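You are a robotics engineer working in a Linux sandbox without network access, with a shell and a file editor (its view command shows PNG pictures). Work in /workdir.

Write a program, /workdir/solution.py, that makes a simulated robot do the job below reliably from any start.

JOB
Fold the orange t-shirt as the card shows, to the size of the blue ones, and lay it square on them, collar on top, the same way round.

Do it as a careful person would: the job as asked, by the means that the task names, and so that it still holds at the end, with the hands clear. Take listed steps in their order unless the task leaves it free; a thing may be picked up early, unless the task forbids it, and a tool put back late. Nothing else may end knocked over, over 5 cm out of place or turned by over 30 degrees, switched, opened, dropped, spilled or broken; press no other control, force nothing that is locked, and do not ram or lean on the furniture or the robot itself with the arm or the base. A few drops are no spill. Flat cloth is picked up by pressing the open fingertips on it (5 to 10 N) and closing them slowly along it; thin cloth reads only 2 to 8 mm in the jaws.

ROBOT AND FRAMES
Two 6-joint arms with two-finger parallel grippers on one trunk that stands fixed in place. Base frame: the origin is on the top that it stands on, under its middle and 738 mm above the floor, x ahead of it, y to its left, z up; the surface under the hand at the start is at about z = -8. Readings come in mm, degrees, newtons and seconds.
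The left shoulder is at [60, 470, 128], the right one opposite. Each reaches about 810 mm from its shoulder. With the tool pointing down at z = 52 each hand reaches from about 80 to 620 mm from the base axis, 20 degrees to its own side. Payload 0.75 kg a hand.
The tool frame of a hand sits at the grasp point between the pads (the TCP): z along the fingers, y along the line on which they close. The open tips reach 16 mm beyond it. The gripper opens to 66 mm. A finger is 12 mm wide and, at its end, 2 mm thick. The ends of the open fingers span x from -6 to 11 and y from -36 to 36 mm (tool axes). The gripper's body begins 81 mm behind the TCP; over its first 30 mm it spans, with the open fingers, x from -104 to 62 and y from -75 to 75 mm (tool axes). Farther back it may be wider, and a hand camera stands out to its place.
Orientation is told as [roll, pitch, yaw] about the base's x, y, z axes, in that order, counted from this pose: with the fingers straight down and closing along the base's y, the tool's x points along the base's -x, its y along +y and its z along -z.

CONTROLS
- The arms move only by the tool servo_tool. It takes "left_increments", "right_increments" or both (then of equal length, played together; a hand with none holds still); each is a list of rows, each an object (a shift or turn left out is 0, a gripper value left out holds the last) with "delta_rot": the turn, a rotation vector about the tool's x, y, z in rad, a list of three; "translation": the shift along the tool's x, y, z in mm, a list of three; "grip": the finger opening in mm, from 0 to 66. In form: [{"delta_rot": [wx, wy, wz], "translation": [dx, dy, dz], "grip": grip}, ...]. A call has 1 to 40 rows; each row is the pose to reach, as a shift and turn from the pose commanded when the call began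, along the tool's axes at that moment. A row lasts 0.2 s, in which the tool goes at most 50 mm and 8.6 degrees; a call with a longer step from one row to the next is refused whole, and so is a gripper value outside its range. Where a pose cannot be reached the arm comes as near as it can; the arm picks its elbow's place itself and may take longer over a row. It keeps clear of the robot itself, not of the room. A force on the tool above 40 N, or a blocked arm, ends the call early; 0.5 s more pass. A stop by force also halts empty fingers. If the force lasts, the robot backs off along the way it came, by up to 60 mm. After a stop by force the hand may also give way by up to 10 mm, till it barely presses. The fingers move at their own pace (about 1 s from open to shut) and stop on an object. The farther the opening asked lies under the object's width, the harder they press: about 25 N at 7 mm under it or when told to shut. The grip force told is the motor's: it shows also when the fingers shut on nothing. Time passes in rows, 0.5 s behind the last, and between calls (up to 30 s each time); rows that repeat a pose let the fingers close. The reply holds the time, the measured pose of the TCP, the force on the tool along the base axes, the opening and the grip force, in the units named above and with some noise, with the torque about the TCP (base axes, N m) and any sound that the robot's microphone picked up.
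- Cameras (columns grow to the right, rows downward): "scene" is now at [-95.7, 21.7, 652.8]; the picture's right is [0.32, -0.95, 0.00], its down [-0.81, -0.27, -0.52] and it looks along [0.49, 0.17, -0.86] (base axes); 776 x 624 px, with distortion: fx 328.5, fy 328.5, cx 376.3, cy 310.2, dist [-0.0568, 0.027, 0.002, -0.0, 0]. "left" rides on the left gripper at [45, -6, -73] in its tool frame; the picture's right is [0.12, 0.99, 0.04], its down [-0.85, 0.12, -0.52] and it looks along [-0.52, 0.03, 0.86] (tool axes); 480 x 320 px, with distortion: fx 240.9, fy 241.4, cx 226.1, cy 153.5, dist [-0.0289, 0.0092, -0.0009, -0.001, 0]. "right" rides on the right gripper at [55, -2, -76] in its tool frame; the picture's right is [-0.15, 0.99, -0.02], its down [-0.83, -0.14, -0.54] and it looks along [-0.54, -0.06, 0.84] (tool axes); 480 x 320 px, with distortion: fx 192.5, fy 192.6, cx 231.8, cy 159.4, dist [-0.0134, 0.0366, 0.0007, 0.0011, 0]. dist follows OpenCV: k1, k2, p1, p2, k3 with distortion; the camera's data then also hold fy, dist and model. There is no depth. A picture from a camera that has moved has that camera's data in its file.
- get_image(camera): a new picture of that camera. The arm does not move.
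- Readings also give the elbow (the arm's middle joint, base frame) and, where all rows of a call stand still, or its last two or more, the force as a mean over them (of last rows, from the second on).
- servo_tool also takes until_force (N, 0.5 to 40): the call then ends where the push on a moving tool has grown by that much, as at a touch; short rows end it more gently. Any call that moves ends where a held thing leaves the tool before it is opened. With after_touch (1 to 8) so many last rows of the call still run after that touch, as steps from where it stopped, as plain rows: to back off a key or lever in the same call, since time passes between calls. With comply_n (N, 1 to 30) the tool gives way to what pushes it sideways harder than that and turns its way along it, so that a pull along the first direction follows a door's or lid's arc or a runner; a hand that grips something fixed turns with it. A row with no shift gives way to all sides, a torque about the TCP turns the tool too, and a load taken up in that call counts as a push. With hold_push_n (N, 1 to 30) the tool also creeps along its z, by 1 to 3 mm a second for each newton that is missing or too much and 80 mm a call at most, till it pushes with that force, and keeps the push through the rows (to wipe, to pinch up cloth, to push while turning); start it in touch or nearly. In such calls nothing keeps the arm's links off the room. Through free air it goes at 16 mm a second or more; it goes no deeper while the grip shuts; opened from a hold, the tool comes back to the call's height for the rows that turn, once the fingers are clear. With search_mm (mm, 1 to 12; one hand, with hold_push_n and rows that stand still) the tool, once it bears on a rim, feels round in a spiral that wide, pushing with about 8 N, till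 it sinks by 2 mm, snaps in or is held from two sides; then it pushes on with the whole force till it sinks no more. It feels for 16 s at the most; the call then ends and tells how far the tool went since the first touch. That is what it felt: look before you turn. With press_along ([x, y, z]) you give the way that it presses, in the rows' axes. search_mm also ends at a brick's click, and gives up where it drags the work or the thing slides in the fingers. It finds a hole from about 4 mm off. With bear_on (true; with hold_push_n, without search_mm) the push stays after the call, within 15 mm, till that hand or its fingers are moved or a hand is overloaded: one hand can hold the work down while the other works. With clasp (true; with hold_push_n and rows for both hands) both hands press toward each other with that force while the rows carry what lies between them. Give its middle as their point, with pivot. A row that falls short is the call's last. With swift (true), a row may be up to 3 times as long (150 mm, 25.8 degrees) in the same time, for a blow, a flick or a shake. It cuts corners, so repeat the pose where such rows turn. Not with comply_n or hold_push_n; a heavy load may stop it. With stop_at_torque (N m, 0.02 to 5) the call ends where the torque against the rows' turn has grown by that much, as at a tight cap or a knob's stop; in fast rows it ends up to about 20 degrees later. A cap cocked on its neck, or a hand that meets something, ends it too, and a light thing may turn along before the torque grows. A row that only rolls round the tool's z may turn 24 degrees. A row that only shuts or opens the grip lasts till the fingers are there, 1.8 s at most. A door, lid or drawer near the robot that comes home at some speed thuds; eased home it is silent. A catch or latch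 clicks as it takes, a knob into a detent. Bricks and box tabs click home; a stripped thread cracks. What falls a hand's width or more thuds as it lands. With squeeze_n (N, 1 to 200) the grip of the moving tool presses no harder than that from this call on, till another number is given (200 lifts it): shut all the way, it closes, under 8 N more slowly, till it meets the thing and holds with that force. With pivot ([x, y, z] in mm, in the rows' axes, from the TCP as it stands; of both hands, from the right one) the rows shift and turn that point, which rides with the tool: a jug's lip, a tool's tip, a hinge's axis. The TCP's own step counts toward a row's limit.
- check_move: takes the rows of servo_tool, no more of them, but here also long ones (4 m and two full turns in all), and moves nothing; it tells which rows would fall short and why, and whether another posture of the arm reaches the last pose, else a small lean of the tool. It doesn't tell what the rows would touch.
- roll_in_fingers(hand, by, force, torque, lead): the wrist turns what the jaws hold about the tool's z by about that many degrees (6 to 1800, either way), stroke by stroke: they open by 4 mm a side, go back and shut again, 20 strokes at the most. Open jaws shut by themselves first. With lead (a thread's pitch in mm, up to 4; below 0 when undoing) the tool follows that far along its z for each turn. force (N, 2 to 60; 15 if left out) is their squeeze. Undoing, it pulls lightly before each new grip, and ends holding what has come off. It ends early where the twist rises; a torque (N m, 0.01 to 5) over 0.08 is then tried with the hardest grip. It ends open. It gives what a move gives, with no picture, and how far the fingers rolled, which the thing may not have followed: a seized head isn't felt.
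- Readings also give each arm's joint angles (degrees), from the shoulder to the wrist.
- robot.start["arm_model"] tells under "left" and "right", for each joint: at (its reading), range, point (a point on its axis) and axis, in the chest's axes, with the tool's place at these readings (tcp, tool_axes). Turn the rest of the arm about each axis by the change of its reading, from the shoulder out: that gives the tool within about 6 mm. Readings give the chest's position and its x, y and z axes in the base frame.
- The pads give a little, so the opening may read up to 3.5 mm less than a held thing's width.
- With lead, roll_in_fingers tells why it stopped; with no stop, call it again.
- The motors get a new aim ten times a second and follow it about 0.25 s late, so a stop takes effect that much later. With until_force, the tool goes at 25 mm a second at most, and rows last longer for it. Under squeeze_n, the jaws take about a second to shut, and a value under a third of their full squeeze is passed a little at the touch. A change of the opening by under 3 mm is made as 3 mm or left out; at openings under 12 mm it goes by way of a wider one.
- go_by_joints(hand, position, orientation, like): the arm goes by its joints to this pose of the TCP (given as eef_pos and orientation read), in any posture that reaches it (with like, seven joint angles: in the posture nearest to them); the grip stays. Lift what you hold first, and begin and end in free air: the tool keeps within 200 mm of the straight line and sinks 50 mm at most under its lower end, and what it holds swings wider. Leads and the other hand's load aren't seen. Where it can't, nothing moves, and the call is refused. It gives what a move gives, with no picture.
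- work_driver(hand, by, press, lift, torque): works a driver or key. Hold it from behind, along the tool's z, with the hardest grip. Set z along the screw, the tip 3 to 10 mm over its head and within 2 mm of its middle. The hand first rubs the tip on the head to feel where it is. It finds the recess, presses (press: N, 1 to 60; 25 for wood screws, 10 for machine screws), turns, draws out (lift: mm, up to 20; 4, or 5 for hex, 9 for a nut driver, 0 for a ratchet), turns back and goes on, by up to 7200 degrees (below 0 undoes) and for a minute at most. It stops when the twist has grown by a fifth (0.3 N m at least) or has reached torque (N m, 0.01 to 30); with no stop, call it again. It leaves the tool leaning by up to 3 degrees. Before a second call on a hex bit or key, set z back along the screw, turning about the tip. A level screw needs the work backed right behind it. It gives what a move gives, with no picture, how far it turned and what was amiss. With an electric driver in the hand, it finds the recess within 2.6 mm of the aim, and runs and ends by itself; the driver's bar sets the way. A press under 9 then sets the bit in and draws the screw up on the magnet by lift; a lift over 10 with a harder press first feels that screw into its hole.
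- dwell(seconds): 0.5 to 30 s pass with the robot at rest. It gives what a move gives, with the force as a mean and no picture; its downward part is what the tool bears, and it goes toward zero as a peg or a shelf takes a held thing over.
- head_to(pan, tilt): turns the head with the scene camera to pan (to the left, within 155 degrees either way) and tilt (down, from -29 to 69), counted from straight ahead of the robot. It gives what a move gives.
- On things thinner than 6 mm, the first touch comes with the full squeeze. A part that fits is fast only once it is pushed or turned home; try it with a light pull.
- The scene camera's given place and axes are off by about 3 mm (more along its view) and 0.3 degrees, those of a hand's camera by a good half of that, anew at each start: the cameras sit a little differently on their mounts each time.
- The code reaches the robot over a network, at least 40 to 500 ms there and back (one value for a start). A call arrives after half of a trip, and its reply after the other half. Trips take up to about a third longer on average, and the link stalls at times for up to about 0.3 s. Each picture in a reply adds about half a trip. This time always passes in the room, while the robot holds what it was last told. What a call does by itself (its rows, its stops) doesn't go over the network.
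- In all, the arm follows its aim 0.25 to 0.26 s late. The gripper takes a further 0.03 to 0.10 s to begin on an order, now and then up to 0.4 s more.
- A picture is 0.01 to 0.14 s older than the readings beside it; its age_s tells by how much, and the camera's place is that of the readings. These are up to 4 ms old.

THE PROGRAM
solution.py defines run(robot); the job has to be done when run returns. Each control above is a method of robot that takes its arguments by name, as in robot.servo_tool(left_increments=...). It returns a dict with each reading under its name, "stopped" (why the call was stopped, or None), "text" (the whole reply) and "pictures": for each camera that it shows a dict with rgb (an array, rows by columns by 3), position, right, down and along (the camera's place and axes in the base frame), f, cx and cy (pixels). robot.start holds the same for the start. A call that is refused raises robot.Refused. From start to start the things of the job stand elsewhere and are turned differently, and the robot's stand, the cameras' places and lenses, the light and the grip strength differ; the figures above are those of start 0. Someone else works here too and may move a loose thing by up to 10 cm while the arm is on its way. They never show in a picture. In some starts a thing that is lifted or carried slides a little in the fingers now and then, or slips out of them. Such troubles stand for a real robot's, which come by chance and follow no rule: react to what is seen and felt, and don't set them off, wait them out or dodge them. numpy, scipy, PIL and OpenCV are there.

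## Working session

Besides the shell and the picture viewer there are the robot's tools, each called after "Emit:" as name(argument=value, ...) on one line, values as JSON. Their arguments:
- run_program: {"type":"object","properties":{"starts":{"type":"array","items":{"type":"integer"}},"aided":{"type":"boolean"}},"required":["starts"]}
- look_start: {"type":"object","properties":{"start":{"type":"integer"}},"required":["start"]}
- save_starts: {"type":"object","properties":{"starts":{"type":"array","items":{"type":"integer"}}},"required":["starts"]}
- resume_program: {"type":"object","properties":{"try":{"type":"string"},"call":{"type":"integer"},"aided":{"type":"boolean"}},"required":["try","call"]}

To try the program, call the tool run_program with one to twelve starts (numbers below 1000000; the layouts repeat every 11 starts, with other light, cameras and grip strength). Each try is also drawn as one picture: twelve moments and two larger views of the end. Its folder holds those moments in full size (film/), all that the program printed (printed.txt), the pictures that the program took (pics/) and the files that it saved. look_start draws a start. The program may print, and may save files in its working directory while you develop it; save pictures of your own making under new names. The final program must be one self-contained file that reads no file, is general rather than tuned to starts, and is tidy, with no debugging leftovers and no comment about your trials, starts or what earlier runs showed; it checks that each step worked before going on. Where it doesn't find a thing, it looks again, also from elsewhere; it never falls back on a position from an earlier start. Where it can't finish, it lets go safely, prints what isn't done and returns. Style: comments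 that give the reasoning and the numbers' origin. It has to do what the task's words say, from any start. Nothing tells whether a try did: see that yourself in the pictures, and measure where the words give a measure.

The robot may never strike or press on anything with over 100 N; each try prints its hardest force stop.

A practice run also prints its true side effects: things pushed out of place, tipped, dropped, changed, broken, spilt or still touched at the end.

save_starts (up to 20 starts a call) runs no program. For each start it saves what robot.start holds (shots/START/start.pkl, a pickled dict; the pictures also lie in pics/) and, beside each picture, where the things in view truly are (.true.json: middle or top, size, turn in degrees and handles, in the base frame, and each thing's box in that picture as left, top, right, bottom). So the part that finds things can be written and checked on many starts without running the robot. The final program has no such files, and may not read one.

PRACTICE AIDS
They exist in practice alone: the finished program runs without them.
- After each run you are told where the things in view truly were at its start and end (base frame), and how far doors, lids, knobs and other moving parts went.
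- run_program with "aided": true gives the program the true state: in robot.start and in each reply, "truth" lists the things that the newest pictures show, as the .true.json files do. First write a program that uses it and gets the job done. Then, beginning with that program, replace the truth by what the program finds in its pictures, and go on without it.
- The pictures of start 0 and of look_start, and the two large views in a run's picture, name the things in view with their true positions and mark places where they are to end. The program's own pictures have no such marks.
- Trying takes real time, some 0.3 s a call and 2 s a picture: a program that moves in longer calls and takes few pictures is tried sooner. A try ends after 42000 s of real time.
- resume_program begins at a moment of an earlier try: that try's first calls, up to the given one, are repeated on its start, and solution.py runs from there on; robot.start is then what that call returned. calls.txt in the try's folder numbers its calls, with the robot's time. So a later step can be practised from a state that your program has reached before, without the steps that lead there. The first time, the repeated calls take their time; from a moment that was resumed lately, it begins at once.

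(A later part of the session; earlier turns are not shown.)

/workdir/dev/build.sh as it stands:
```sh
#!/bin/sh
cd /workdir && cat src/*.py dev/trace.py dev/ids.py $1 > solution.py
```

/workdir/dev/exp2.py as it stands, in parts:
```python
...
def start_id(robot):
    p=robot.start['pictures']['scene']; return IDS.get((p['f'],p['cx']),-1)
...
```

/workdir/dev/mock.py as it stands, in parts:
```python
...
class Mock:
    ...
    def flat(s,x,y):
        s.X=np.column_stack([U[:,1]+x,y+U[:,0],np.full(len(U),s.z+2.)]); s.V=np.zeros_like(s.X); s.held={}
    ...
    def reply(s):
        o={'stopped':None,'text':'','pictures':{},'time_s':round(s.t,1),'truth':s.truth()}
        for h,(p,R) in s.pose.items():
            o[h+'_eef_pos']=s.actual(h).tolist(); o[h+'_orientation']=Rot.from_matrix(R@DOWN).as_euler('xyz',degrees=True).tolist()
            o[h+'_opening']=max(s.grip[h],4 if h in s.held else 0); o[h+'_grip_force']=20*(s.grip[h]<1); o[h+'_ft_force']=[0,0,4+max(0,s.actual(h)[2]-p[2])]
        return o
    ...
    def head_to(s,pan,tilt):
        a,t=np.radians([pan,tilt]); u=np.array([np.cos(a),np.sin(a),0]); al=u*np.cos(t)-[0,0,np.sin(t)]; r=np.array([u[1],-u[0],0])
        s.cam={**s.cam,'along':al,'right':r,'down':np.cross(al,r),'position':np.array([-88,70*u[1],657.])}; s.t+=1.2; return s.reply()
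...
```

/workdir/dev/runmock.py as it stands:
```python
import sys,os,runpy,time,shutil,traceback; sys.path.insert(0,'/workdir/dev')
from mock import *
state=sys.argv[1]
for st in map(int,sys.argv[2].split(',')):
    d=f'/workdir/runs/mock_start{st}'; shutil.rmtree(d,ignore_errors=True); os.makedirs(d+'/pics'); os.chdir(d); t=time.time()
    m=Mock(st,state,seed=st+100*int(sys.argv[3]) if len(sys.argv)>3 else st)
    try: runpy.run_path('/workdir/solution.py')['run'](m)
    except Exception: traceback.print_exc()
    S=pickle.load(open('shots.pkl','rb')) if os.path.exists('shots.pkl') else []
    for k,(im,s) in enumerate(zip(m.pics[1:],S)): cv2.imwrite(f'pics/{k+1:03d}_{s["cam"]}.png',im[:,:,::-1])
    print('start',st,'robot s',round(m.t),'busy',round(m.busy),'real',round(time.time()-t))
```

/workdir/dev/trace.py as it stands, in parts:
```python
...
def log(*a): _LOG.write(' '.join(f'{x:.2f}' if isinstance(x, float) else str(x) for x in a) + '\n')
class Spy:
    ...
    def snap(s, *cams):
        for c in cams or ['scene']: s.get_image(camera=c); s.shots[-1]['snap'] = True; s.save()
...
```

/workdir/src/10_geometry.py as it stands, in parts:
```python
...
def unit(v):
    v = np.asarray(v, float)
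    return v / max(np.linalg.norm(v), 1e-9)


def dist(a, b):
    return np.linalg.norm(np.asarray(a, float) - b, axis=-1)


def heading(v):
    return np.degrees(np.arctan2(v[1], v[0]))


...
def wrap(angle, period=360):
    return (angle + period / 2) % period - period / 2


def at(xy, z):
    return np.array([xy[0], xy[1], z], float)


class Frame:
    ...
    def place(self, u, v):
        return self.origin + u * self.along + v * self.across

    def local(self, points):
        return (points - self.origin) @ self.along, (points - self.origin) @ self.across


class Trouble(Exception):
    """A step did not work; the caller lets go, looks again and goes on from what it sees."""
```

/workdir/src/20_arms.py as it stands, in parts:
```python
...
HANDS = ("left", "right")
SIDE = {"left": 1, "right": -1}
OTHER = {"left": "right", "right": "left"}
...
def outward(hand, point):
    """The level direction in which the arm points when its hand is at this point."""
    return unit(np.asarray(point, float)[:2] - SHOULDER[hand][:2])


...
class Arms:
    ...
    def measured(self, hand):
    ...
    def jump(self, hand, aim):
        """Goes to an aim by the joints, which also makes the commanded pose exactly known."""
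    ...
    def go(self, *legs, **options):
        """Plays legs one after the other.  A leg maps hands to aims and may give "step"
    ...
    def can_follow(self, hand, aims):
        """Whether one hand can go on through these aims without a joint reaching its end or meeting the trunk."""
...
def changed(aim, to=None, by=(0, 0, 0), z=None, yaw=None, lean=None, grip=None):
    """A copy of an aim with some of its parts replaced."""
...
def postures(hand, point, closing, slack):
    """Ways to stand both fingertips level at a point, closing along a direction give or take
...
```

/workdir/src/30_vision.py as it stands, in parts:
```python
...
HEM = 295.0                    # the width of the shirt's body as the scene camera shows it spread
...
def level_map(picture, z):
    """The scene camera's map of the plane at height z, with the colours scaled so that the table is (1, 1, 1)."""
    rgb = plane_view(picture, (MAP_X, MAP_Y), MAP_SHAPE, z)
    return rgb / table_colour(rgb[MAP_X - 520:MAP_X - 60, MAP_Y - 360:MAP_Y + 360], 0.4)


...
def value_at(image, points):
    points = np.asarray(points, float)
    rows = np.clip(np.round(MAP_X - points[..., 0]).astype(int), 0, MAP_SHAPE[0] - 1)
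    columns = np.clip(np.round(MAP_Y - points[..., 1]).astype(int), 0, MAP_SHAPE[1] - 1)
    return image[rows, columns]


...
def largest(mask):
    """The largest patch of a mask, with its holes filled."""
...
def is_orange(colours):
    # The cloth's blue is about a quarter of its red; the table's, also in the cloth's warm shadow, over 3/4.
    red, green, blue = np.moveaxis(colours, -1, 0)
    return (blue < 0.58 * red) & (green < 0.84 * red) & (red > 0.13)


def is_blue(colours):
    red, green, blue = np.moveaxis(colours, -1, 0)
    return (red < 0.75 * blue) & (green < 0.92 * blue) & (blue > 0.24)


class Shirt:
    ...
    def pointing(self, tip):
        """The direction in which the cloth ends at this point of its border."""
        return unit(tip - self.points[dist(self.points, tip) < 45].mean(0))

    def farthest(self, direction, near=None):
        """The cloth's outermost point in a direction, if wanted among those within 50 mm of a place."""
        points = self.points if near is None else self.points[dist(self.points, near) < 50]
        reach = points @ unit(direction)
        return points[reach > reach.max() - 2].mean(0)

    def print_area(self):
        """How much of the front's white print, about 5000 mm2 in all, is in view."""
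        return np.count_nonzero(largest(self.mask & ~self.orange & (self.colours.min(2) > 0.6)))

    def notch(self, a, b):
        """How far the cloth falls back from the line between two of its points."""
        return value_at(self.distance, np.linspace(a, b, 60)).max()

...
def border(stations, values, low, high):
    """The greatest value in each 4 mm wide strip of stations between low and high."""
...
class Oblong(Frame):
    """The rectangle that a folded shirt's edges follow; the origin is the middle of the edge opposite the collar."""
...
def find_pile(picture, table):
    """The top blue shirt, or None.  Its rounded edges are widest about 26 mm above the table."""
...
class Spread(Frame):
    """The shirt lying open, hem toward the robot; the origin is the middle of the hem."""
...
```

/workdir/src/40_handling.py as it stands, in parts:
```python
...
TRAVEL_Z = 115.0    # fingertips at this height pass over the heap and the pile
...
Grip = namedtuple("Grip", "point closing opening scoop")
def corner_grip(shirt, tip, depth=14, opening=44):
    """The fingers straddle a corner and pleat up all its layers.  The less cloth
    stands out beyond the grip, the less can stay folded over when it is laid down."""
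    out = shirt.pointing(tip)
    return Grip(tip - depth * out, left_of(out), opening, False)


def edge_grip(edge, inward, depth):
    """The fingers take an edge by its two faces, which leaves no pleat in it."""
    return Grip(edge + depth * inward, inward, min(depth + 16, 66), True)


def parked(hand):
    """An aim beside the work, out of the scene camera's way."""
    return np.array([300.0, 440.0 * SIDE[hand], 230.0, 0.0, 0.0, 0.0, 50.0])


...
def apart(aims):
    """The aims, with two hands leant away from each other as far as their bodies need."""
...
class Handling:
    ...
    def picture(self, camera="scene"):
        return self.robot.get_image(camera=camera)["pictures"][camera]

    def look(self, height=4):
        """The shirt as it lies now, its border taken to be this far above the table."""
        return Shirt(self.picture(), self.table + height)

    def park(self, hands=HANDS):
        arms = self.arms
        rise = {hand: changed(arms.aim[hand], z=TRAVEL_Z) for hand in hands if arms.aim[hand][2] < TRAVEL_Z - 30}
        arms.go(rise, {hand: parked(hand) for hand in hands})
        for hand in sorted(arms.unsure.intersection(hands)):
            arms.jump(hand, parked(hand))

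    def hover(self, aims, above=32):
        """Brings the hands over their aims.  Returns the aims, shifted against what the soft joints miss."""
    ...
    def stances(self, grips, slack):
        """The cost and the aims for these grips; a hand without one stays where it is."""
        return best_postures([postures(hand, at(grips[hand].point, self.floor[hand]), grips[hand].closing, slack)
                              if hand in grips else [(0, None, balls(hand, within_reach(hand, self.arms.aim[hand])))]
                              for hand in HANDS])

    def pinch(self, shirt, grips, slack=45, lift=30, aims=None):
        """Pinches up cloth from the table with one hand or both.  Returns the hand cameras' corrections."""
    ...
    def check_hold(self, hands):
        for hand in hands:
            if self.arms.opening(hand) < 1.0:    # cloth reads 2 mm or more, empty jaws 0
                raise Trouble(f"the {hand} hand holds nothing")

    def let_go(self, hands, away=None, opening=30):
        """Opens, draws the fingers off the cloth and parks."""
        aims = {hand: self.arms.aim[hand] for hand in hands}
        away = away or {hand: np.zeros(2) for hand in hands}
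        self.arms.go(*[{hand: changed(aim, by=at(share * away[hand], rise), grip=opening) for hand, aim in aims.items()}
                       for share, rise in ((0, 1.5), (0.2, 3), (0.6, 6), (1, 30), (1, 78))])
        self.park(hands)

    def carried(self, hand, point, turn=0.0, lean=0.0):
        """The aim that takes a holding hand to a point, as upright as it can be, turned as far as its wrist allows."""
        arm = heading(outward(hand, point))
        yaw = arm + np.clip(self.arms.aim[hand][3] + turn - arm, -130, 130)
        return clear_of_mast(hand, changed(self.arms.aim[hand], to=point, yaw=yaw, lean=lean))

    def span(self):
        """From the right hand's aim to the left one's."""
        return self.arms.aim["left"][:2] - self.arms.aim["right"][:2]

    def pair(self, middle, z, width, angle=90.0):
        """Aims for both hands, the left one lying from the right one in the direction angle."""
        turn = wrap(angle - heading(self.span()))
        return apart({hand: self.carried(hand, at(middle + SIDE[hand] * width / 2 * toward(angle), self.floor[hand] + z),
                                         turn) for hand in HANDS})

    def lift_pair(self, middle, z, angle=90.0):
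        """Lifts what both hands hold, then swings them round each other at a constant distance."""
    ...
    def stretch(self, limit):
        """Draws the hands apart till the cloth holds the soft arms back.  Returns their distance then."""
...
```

```bash
cd /workdir; cat > src/50_spreading.py <<'E'
# ---------------------------------------------------------------------------
# Step 1 of the card: face down, spread flat.
# ---------------------------------------------------------------------------

HEM_X = 122.0    # the spread shirt reaches from here, just before the trunk, to the end of the arms' common reach


class Spreading(Handling):
    def feel_table(self):
        """Sets both hands down on bare spots, a little deeper each time, till the table holds them up."""
        colours = level_map(self.picture(), 0.0)
        room = ndimage.distance_transform_edt(~(largest(is_orange(colours)) | largest(is_blue(colours))))
        aims = {}
        for hand in HANDS:
            spots = np.array([(x, y * SIDE[hand]) for y in (130, 200, 270, 340) for x in (440, 480, 330, 140)], float)
            spot = spots[np.argmax(np.minimum(value_at(room, spots), 60))]
            aims[hand] = changed(parked(hand), to=at(spot, 0), yaw=heading(outward(hand, spot)), grip=20)
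        aims = self.hover(aims, 20)
        for z in range(-2, -40, -5):
            self.arms.go({**{hand: changed(aim, z=z) for hand, aim in aims.items()}, "step": 8})
            self.floor = {hand: self.arms.measured(hand)[2] for hand in HANDS}
            if min(self.floor.values()) > z + 1.5:
                break
        self.table = float(np.mean(list(self.floor.values())))
        self.park()

    def place_pile(self, picture):
        """Finds the pile, and from it the side of the table and the lane in which there is room to work."""
        self.pile = find_pile(picture, self.table)
        self.far_hand = "left" if self.pile.middle[1] < 0 else "right"
        self.pile_hand = OTHER[self.far_hand]
        self.side = SIDE[self.far_hand]
        x, y = self.pile.points[:, 0], self.pile.points[:, 1] * self.side
        self.edge = float(y.max())
        self.lane = self.side * max(0.0, float((y + np.interp(x - HEM_X, [215, 235, 320], [172, 205, 243])).max()))

    def survey(self):
        for hand in HANDS:
            self.arms.jump(hand, parked(hand))
        self.robot.head_to(pan=0, tilt=54)
        self.feel_table()
        self.place_pile(self.picture())

    def draw_out(self):
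        """Takes the heap in its middle and drags it away from the pile, so that an end of the shirt trails."""
        arms, side = self.arms, self.side
        middle = self.look(35).points.mean(0)
        hand = self.far_hand if middle[1] * side > -30 else self.pile_hand
        aim = changed(parked(hand), to=at(middle, self.table + 48), yaw=heading(outward(hand, middle)))
        arms.go({hand: changed(aim, z=140)}, {hand: aim, "step": 35},
                *[{hand: changed(aim, by=[0, 0, -1.5 * k], grip=0)} for k in (1, 2, 3, 4)],
                {hand: changed(aim, z=200, grip=0)})
        self.check_hold([hand])
        y = max(-70, self.edge + 80)
        arms.go({hand: self.carried(hand, [320, side * y, 370])},
                {hand: self.carried(hand, [320, side * (y + 320), 45]), "step": 45})
        self.let_go([hand])

    def pass_on(self, hand):
        """Lets the shirt hang from one hand, trails its lowest point on the table and takes that with the other."""
        arms, other = self.arms, OTHER[hand]
        if hand == self.pile_hand:
            y = max(-90, self.edge + 60)
            hang, end = np.array([255, 150]), np.array([255 + np.sqrt(250**2 - (150 - y) ** 2), y])
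        else:
            hang = np.array([300, max(-20, self.edge + 90)])
            end = hang + [0, 270]
        hang, end = hang * [1, self.side], end * [1, self.side]
        if arms.aim[other][6] == 0:
            aside = arms.aim[hand][:2] + 50 * SIDE[hand] * unit(self.span())
            arms.go({hand: self.carried(hand, at(aside, 330))},
                    {hand: self.carried(hand, at(aside, 420)), other: changed(arms.aim[other], grip=50)})
        arms.go({hand: self.carried(hand, at(hang, 520)), other: parked(other)}, {},
                {hand: self.carried(hand, at(end, 250)), "step": 40})
        self.check_hold([hand])
        shirt = self.look()
        self.pinch(shirt, {other: corner_grip(shirt, shirt.farthest([0, SIDE[other]]), 17)})

    def lay_diagonally(self, shirt, direction):
        """From any grip the lowest point is a far end of the shirt, so passing it on ends with one hand at a
        corner of the hem and the other at the opposite shoulder.  Laid down so, it shows a third corner."""
        arms, side = self.arms, self.side
        tip = shirt.farthest(direction)
        if not self.stances({self.pile_hand: corner_grip(shirt, tip, 17)}, 90)[1]:
            self.fetch(shirt, tip, np.array([300, side * max(0, self.edge + 80)]) - tip)
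            shirt = self.look()
            tip = shirt.farthest([0, -side])
        self.pinch(shirt, {self.pile_hand: corner_grip(shirt, tip, 17)}, slack=90)
        self.pass_on(self.pile_hand)
        self.pass_on(self.far_hand)
        y = side * (max(-90, self.edge + 45) + 235)
        arms.go(self.pair([360, y], 340, 400))
        width = self.stretch(480)
        arms.go(self.pair([490, y], 310, width), {**self.pair([225, y], 30, width), "step": 45})
        self.let_go(HANDS)
        return "diagonal" if width > 450 else "unknown"

    def lay_by_corners(self, shirt, left, right):
        """Lets the shirt hang from two corners, if it can be with the left hand at the first, and lays it
        down toward the robot.  Their distance tells whether they are the hem's or end a side."""
        for a, b in ((left, right), (right, left)):
            grips = {hand: corner_grip(shirt, tip, 13, 40) for hand, tip in zip(HANDS, (a, b))}
            if abs(wrap(heading(a - b) - 90)) < 140 and self.stances(grips, 90)[1]:
                break
        else:
            self.fetch(shirt, max(left, right, key=np.linalg.norm), np.array([300, self.lane]) - (left + right) / 2)
            return "unknown"
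        self.pinch(shirt, grips, slack=90)
        self.lift_pair(np.array([340, self.lane]), 445)
        width = self.stretch(max(340, np.linalg.norm(self.span())))

        def leg(x, z, step=45):
            return {**self.pair([x, self.lane], z, width), "step": step}

        if width > 322:
            self.arms.go(leg(530, 430), leg(225, 45), leg(170, 14, 30))
        else:
            # Hanging sleeves flop to the side that last faced the table.  A dip the
            # other way round brings them to the upper side, where they fall open.
            self.arms.go(leg(530, self.dip, 40), leg(550, 425))
            self.robot.snap()  #DEV
            self.arms.go(leg(HEM_X + 70, 40), leg(HEM_X, 12, 30))
        self.let_go(HANDS, away={hand: np.array([-6, 15 * SIDE[hand]]) for hand in HANDS})
        return "side" if width > 322 else "hem"

    def fetch(self, shirt, tip, way):
        hand = "left" if tip[1] + way[1] / 2 > 0 else "right"
        self.pinch(shirt, {hand: corner_grip(shirt, tip)}, slack=90)
        self.arms.go({hand: self.carried(hand, at(tip + way, 50))})
        self.let_go([hand])

    def draw_sleeves(self, shirt, spread):
        """Draws the sleeves apart and a little forward, which takes the folds out of the shoulders."""
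        self.pinch(shirt, {hand: corner_grip(shirt, shirt.farthest(SIDE[hand] * spread.across + 0.6 * spread.along), 11, 36)
                           for hand in HANDS}, lift=20)
        pull = {hand: SIDE[hand] * spread.across * 18 + spread.along * 12 for hand in HANDS}
        self.arms.go({hand: changed(self.arms.aim[hand], by=at(pull[hand], 0)) for hand in HANDS}, {})
        self.let_go(HANDS, away={hand: 0.5 * pull[hand] for hand in HANDS})

    def turn_face_down(self, shirt, spread):
        """Lays the shirt sideways from the shoulders, front first, so that the hem can be taken the other way round."""
        grips = {hand: corner_grip(shirt, shirt.farthest(0.5 * SIDE[hand] * spread.across + spread.along,
                                                          spread.place(spread.length - 25, 130 * SIDE[hand]), 30)) for hand in HANDS}
        self.pinch(shirt, grips)
        width = dist(grips["left"].point, grips["right"].point)
        angle, y = 90 - 90 * self.side, max(-40, self.edge + 70)
        self.lift_pair(np.array([300, self.side * y]), 420, angle)
        self.arms.go({**self.pair([290, self.side * 220], 130, width, angle), "step": 40},
                     self.pair([290, self.side * 220], 60, width, angle))
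        self.let_go(HANDS)

    def spread_step(self, shirt, done):
        """Takes the next step toward the spread shirt; returns its name, or None when the shirt lies ready."""
        hem, side = shirt.hem(), self.side
        if done[-1] == "diagonal":
            corner, third = shirt.farthest([-0.3, -side]), shirt.farthest([1, -0.5 * side])
            if dist(corner, third) > 170:
                likely_hem = shirt.notch(corner, third) < 18 and dist(corner, third) < HEM + 20
                return self.lay_by_corners(shirt, *((third, corner) if side > 0 or (likely_hem and self.prefer) else (corner, third)))
        elif done[-1] == "side" and hem is None:
            hem = (shirt.farthest([side, -1.5 * side]), shirt.farthest([-side, -1.5 * side]))[::-1]
        if hem is None or dist(*hem) < 170:
            return self.lay_diagonally(shirt, [(0.8, 0, -0.5)[len(done) % 3], -side])
        spread = Spread(shirt) if shirt.area > 100000 and abs(heading(hem[0] - hem[1]) - 90) < 25 else None
        if spread is None or spread.length < 355:
            return self.lay_by_corners(shirt, *(hem[::-1] if shirt.print_area() > 300 and done[-1] != "turn" else hem))
        log('spread', spread.width, spread.length, heading(spread.along), shirt.area, *spread.sleeves.values())  #DEV
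        if shirt.print_area() > 1500:
            self.turn_face_down(shirt, spread)
            return "turn"
        if (spread.length < 405 or spread.width < 280 or min(spread.sleeves.values()) < 195) and done[-2:] != ["hem", "hem"] and done[-1] != "sleeves":
            return self.lay_by_corners(shirt, *hem)
        if done[-1] != "sleeves" and self.draw:
            self.draw_sleeves(shirt, spread)
            return "sleeves"
        return None


E
cat > src/60_folding.py <<'E'
# ---------------------------------------------------------------------------
# Steps 2 to 4 of the card.
# ---------------------------------------------------------------------------


class Folding(Spreading):
    def fold_side(self, shirt, spread, side):
        """Folds one side in by its sleeve and its corner of the hem; the edge stays taut between the hands."""
        arms, inward = self.arms, -side * spread.across
        corner, sleeve = shirt.farthest(-inward - spread.along), shirt.farthest(0.6 * spread.along - inward)
        sleeve_hand = "left" if side > 0 else "right"
        hem_hand = OTHER[sleeve_hand]
        plain = {sleeve_hand: corner_grip(shirt, sleeve, 11, 34), hem_hand: corner_grip(shirt, corner, 11, 34)}
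        grips = dict(plain)
        if self.side_grip:
            u, v = spread.local(shirt.points)
            grips = {sleeve_hand: edge_grip(sleeve, -shirt.pointing(sleeve), 22),
                     hem_hand: edge_grip(spread.place(14, side * border(u, side * v, 12, 16)[0]), inward, 20)}
            for hand in HANDS:
                if not postures(hand, at(grips[hand].point, self.table), grips[hand].closing, 15):
                    grips[hand] = plain[hand]
        shifts = self.pinch(shirt, grips, slack=60, lift=14)
        # The first fold is also the chance to draw the shirt to where both hands reach its other side.
        drag = -inward * (np.clip(abs(spread.origin[1]) - 50, 0, 60) if side != self.side else 0)
        half = (self.pile.width - 5) / 2
        hinges, radii = {}, {}
        for hand, grip in grips.items():
            radii[hand] = side * spread.local(grip.point)[1] - half
            hinges[hand] = grip.point + shifts[hand] + drag + radii[hand] * inward
        log('fold', drag, *radii.values(), [g.scoop for g in grips.values()])  #DEV

        def leg(across, up, rest):
            return {**apart({hand: self.carried(hand, at(
                hinges[hand] + inward * (across * radii[hand] - max(across, 0) * (14 if grips[hand].scoop else 24)),
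                self.floor[hand] + up * radii[hand] + rest + (5 if hand == sleeve_hand else 0))) for hand in HANDS}), "step": 32}

        first = [leg(-0.85, 0, 62)] if drag.any() else []
        arms.go(*first, leg(-0.6, 0.55, 20), leg(0, 0.75, 18), leg(0.7, 0.3, 24), leg(1, 0, 17))
        self.check_hold(HANDS)
        self.let_go(HANDS, away={hand: 12 * inward for hand in HANDS}, opening=24)
        spread.origin = spread.origin + drag

    def fold_hem_up(self, shirt, spread):
        arms, strip = self.arms, Oblong(shirt.points, spread.along)
        log('strip', strip.width, strip.length, heading(strip.along))  #DEV
        u, v = strip.local(shirt.points)
        grips = {}
        for hand in HANDS:
            out = np.median(border(u, SIDE[hand] * v, 15, 45)) - 26
            edge = strip.place(-np.median(border(SIDE[hand] * v, -u, out - 10, out + 10)), SIDE[hand] * out)
            grips[hand] = (corner_grip(shirt, shirt.farthest(SIDE[hand] * strip.across - 0.6 * strip.along), 16, 44),
                           edge_grip(edge, strip.along, 26), Grip(edge + 13 * strip.along, strip.across, 40, False))[self.hem_grip]
        shifts = self.pinch(shirt, grips, slack=60, lift=14)
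        starts = {hand: arms.aim[hand][:2] for hand in HANDS}
        ends = {}
        for hand, grip in grips.items():
            depth, out = strip.local(grip.point)
            ends[hand] = strip.place(strip.length - 60 - 14 - depth, out) + shifts[hand]
        arms.go(*[{**apart({hand: self.carried(hand, at(starts[hand] + share * (ends[hand] - starts[hand]), self.floor[hand] + z))
                            for hand in HANDS}), "step": 32}
                  for share, z in ((0.06, 150), (0.4, 160), (0.85, 75), (1, 30))])
        self.check_hold(HANDS)
        self.robot.snap()  #DEV
        self.let_go(HANDS, away={hand: 12 * strip.along for hand in HANDS}, opening=26)

    def turn_onto_pile(self, shirt, spread):
        arms, hand = self.arms, self.pile_hand
        pile = find_pile(shirt.picture, self.table)
        packet = Oblong(shirt.points, spread.along)
        log('packet', packet.width, packet.length, heading(packet.along))  #DEV
        top = self.floor[hand] + 40
        half = packet.length / 2
        # The grip's place on the border, from the packet's middle, in its own axes.
        gu, gv = ((-half, 0), (half, 0), (half - 4, -self.side * (packet.width / 2 - 4)))[self.turn_grip]
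        depth = (40, 52, 44)[self.turn_grip]
        edge = packet.middle + gu * packet.along + gv * packet.across
        end = pile.middle + gu * pile.along - gv * pile.across
        inward, onward = unit(packet.middle - edge), unit(pile.middle - end)
        grip = edge_grip(edge, inward, depth)
        hang = 2 * np.hypot(gu, gv) - depth

        def route(start, turn, lean):
            def aim(point, way, share, z, yaw, lean=0):
                return np.array([*(point + (depth + share * hang) * way), z, yaw, *(lean * way), 0.0])
            yaw = start[3] + turn
            return [aim(edge, inward, 0.35, 0.65 * hang, start[3]), aim(edge, inward, 0.7, hang + 80, start[3]),
                    aim(end, onward, 1.08, top + hang + 40, yaw), aim(end, onward, 0.6, top + 0.72 * hang, yaw, 0.2 * lean),
                    aim(end, onward, 0.17, top + 0.3 * hang, yaw, 0.7 * lean), aim(end, onward, 0, top + 18, yaw, lean)]

        turn = wrap(heading(-onward) - heading(inward))
        choices = ((start, route(start, whole, lean), lean)
                   for _, start, _ in postures(hand, at(grip.point, self.floor[hand]), inward, 15)[:12]
                   for whole in (turn, turn - 360 * np.sign(turn)) for lean in (35, 15)
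                   if abs(start[3] + whole - heading(outward(hand, pile.middle))) < 190)
        start, aims, lean = next((choice for choice in choices
                                  if arms.can_follow(hand, [changed(choice[0], z=TRAVEL_Z), choice[0]] + choice[1])), (None,) * 3)
        if start is None:
            raise Trouble("there is no way to the pile")
        log('route', start, aims[-1])  #DEV
        self.pinch(shirt, {hand: grip}, lift=14, aims={hand: start})
        arms.go(*[{hand: aim, "step": 35} for aim in aims[:2]])
        self.robot.snap()  #DEV
        arms.go({hand: aims[2], "step": 35})
        self.robot.snap()  #DEV
        arms.go(*[{hand: aim, "step": 28} for aim in aims[3:]])
        self.robot.snap()  #DEV
        aim = arms.aim[hand]
        arms.go(*[{hand: changed(aim, by=at(-back * onward, rise), grip=opening)}
                  for back, rise, opening in ((2, 2, 15), (8, 5, 30), (16, 9, 46), (24, 12, 46), (44, 18, 46), (56, 40, 46))])
        self.park()


E
cat > dev/exp5.py <<'E'
def run(robot):
    sid = start_id(robot); k = min(sid, 11)
    robot = Spy(robot); job = robot.job = Folding(robot)
    job.dip = (205, 255)[k // 6]; job.draw = k % 2 == 1; job.side_grip = k // 2 % 2; job.hem_grip = k % 3; job.turn_grip = (k + k // 3) % 3; job.prefer = k not in (6,)
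    log('variants dip', job.dip, 'draw', job.draw, 'side', job.side_grip, 'hem', job.hem_grip, 'turn', job.turn_grip)
    job.survey()
    def attempt(f, tries=1):
        for _ in range(tries):
            try: return f()
            except Trouble as e:
                log('TROUBLE', e); job.let_go(HANDS)
        return 'trouble'
    import os
    if os.environ.get('FLAT'):
        robot.r.flat(HEM_X - 12, job.lane); done = ['hem', 'hem']
    else:
        attempt(job.draw_out)
        done = ['a', 'b', attempt(lambda: job.lay_diagonally(job.look(), [0, -job.side]))]
    while done[-1]:
        shirt = job.look()
        if job.arms.reply['time_s'] > 215 and done[-1] not in ('hem', 'sleeves') or job.arms.reply['time_s'] > 250: return
        done.append(attempt(lambda: job.spread_step(shirt, done))); log('STEP', done[-1])
    spread = Spread(shirt)
    attempt(lambda: job.fold_side(job.look(), spread, -job.side), 2)
    attempt(lambda: job.fold_side(job.look(), spread, job.side), 2)
    if attempt(lambda: job.fold_hem_up(job.look(8), spread), 2): return
    attempt(lambda: job.turn_onto_pile(job.look(14), spread), 2)
    job.look(50)
E
python3 - <<'E'
p='/workdir/src/30_vision.py'; s=open(p).read()
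s=s.replace('''    def farthest(self, direction, near=None):
        """The cloth's outermost point in a direction, if wanted among those within 50 mm of a place."""
        points = self.points if near is None else self.points[dist(self.points, near) < 50]''','''    def farthest(self, direction, near=None, radius=50):
        """The cloth's outermost point in a direction, if wanted among those that are near a place."""
        away = np.zeros(self.area) if near is None else dist(self.points, near)
        points = self.points[away < away.min() + radius]''')
open(p,'w').write(s)
E
dev/build.sh dev/exp5.py; FLAT=1 timeout 550 python3 dev/runmock.py down 0,1,2,3,4,5,6,7,8,9,10,17 2>&1 | tail -30;  for s in 0 1 2 3 4 5 6 7 8 9 10 17; do echo "== $s: $(grep -h "TROUBLE\|GAP\|variants\|^strip\|^fold\|^packet\|^route" runs/mock_start$s/log.txt | cut -c1-130| tr '\n' ';' | sed 's/  */ /g')"; done
```

```text
  File "/workdir/solution.py", line 1031, in run
    attempt(lambda: job.turn_onto_pile(job.look(14), spread), 2)
    ~~~~~~~^^^^^^^^^^^^^^^^^^^^^^^^^^^^^^^^^^^^^^^^^^^^^^^^^^^^^
  File "/workdir/solution.py", line 1015, in attempt
    log('TROUBLE', e); job.let_go(HANDS)
                       ~~~~~~~~~~^^^^^^^
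  File "/workdir/solution.py", line 620, in let_go
    self.park(hands)
    ~~~~~~~~~^^^^^^^
  File "/workdir/solution.py", line 554, in park
    arms.go(rise, {hand: parked(hand) for hand in hands})
    ~~~~~~~^^^^^^^^^^^^^^^^^^^^^^^^^^^^^^^^^^^^^^^^^^^^^^
  File "/workdir/solution.py", line 186, in go
    rows += self._rows(rows[-1], leg, 3 if options.get("swift") else 1)
            ~~~~~~~~~~^^^^^^^^^^^^^^^^^^^^^^^^^^^^^^^^^^^^^^^^^^^^^^^^^
  File "/workdir/solution.py", line 224, in _rows
    raise Trouble("there is no smooth way for the hands")
<run_path>.Trouble: there is no smooth way for the hands
start 0 robot s 156 busy 65 real 12
start 1 robot s 151 busy 58 real 9
start 2 robot s 196 busy 84 real 13
start 3 robot s 195 busy 77 real 13
start 4 robot s 177 busy 76 real 12
start 5 robot s 151 busy 55 real 9
start 6 robot s 289 busy 117 real 18
start 7 robot s 150 busy 55 real 9
start 8 robot s 180 busy 76 real 12
start 9 robot s 185 busy 75 real 12
start 10 robot s 152 busy 62 real 9
start 17 robot s 150 busy 55 real 9
== 0: variants dip 205 draw False side 0 hem 0 turn 0;fold [ -0.7 -16.1] 58.69 55.25 [False, False];fold [0. 0.] 105.15 54.71 [False, False];strip 187.94 415.08 -4.84;packet 185.96 240.83 -5.20;route [308.7 44.6 -8. 99.8 -1.4 7.9 0. ] [ 144. -190.2 50. -72.5 15. 0.6 0. ];TROUBLE there is no smooth way for the hands;packet 69.02 173.43 0.70;route [ 206.9 -202.7 -8. 105.7 -0. 0. 0. ] [ 177.6 -188.8 50. -72.5 15. 0.6 0. ];
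== 1: variants dip 205 draw True side 0 hem 1 turn 1;fold [ 0.6 -10.5] 110.13 50.72 [False, False];fold [-0. 0.] 85.47 56.80 [False, False];strip 176.52 387.07 3.45;packet 176.26 247.86 2.93;route [459.7 65.6 -2. 92.9 -1.6 32. 0. ] [ 333.6 -213.9 56. -89. -35. -0.6 0. ];
== 2: variants dip 205 draw False side 1 hem 2 turn 2;fold [-0. 0.] 47.46 55.54 [True, False];fold [ 0. -0.] 86.37 45.56 [True, True];strip 217.52 393.16 3.92;GAP 9.62 51.80;packet 190.26 240.55 3.15;route [467. 92.3 -6. -48.8 5.3 -6. 0. ] [ 196.6 340.3 52. -110.7 32.7 -12.4 0. ];
== 3: variants dip 205 draw True side 1 hem 0 turn 1;fold [0. 0.] 114.78 34.48 [True, True];fold [-0. -0.] 26.65 -15.50 [True, True];strip 206.68 375.33 -3.98;packet 213.76 225.67 -4.66;route [407.9 -63.4 -6. -94.7 -2. -23.9 0. ] [279.2 256.3 52. -62.5 31. 16.2 0. ];
== 4: variants dip 205 draw False side 0 hem 1 turn 2;fold [ 0.5 -42.4] 72.49 53.67 [False, False];fold [-0. 0.] 100.29 56.53 [False, False];strip 185.07 398.46 1.59;packet 178.40 245.38 3.30;route [470.2 0.4 -2. 57.6 8.6 13.5 0. ] [206.5 -98.7 56. -47.2 -25.7 -23.8 0. ];
== 5: variants dip 205 draw True side 0 hem 2 turn 0;fold [ 1.2 16.2] 94.25 42.83 [False, False];fold [-0. -0.] 66.11 65.51 [False, False];strip 192.41 400.85 -8.31;packet 193.92 247.51 -4.92;route [315.8 -68. -9. -94.9 -1.4 -15.9 0. ] [ 416.5 217.1 49. -134.9 -24.8 24.7 0. ];
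== 6: variants dip 255 draw False side 1 hem 0 turn 2;TROUBLE the right hand holds nothing;fold [-0. 0.] 32.39 48.50 [True, False];fold [ 0. -0.] 84.32 35.47 [True, True];strip 215.30 383.53 12.80;packet 217.39 247.56 3.18;route [461.6 125.8 -4. -45.7 0. -0. 0. ] [ 203. 459.9 54. -130. 11.5 -9.6 0. ];
== 7: variants dip 255 draw True side 1 hem 1 turn 0;fold [ 0. -0.] 92.75 49.08 [True, False];fold [-0. 0.] 44.96 47.17 [True, False];strip 219.79 398.41 8.49;packet 198.32 235.52 5.89;route [314.6 17.9 -6. 95.9 -0. 0. 0. ] [ 239.4 -468.3 52. -63.6 31.3 15.6 0. ];
== 8: variants dip 255 draw False side 0 hem 2 turn 1;fold [ -1.4 -32.3] 73.66 60.14 [False, False];fold [0. 0.] 106.04 60.30 [False, False];strip 176.51 406.47 -3.73;GAP 7.83 46.40;packet 160.37 242.49 -3.50;route [457.9 37.4 -1. 71.5 7.6 22.8 0. ] [ 252.6 -218.6 57. 240.8 -14.5 3.7 0. ];TROUBLE there is no smooth way for the hands;
== 9: variants dip 255 draw True side 0 hem 0 turn 0;fold [ 4.5 43.1] 133.72 49.17 [False, False];fold [-0. -0.] 47.36 68.26 [False, False];strip 211.13 392.08 -8.70;packet 201.54 236.92 -6.43;route [317.6 -76.7 -3. -96.4 -1.8 -15.9 0. ] [305.9 281.4 55. -33.3 -19.2 -29.3 0. ];
== 10: variants dip 255 draw False side 1 hem 1 turn 1;fold [-0. 0.] 52.33 8.03 [True, True];fold [ 0. -0.] 68.68 45.15 [True, False];strip 217.73 421.98 3.97;packet 210.06 256.82 1.71;route [471.7 14.9 -2. -88.3 0.5 -16. 0. ] [358.4 311.2 56. -50. 26.8 22.5 0. ];
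== 17: variants dip 255 draw True side 1 hem 2 turn 2;fold [0. 0.] 104.19 45.30 [True, True];fold [-0. -0.] 31.74 38.66 [True, False];strip 239.70 400.41 -6.87;packet 217.04 238.01 -0.09;route [477. 18. -4. -47.8 10.7 -11.9 0. ] [ 207. 459.6 54. -131.1 11.3 -9.9 0. ];
```

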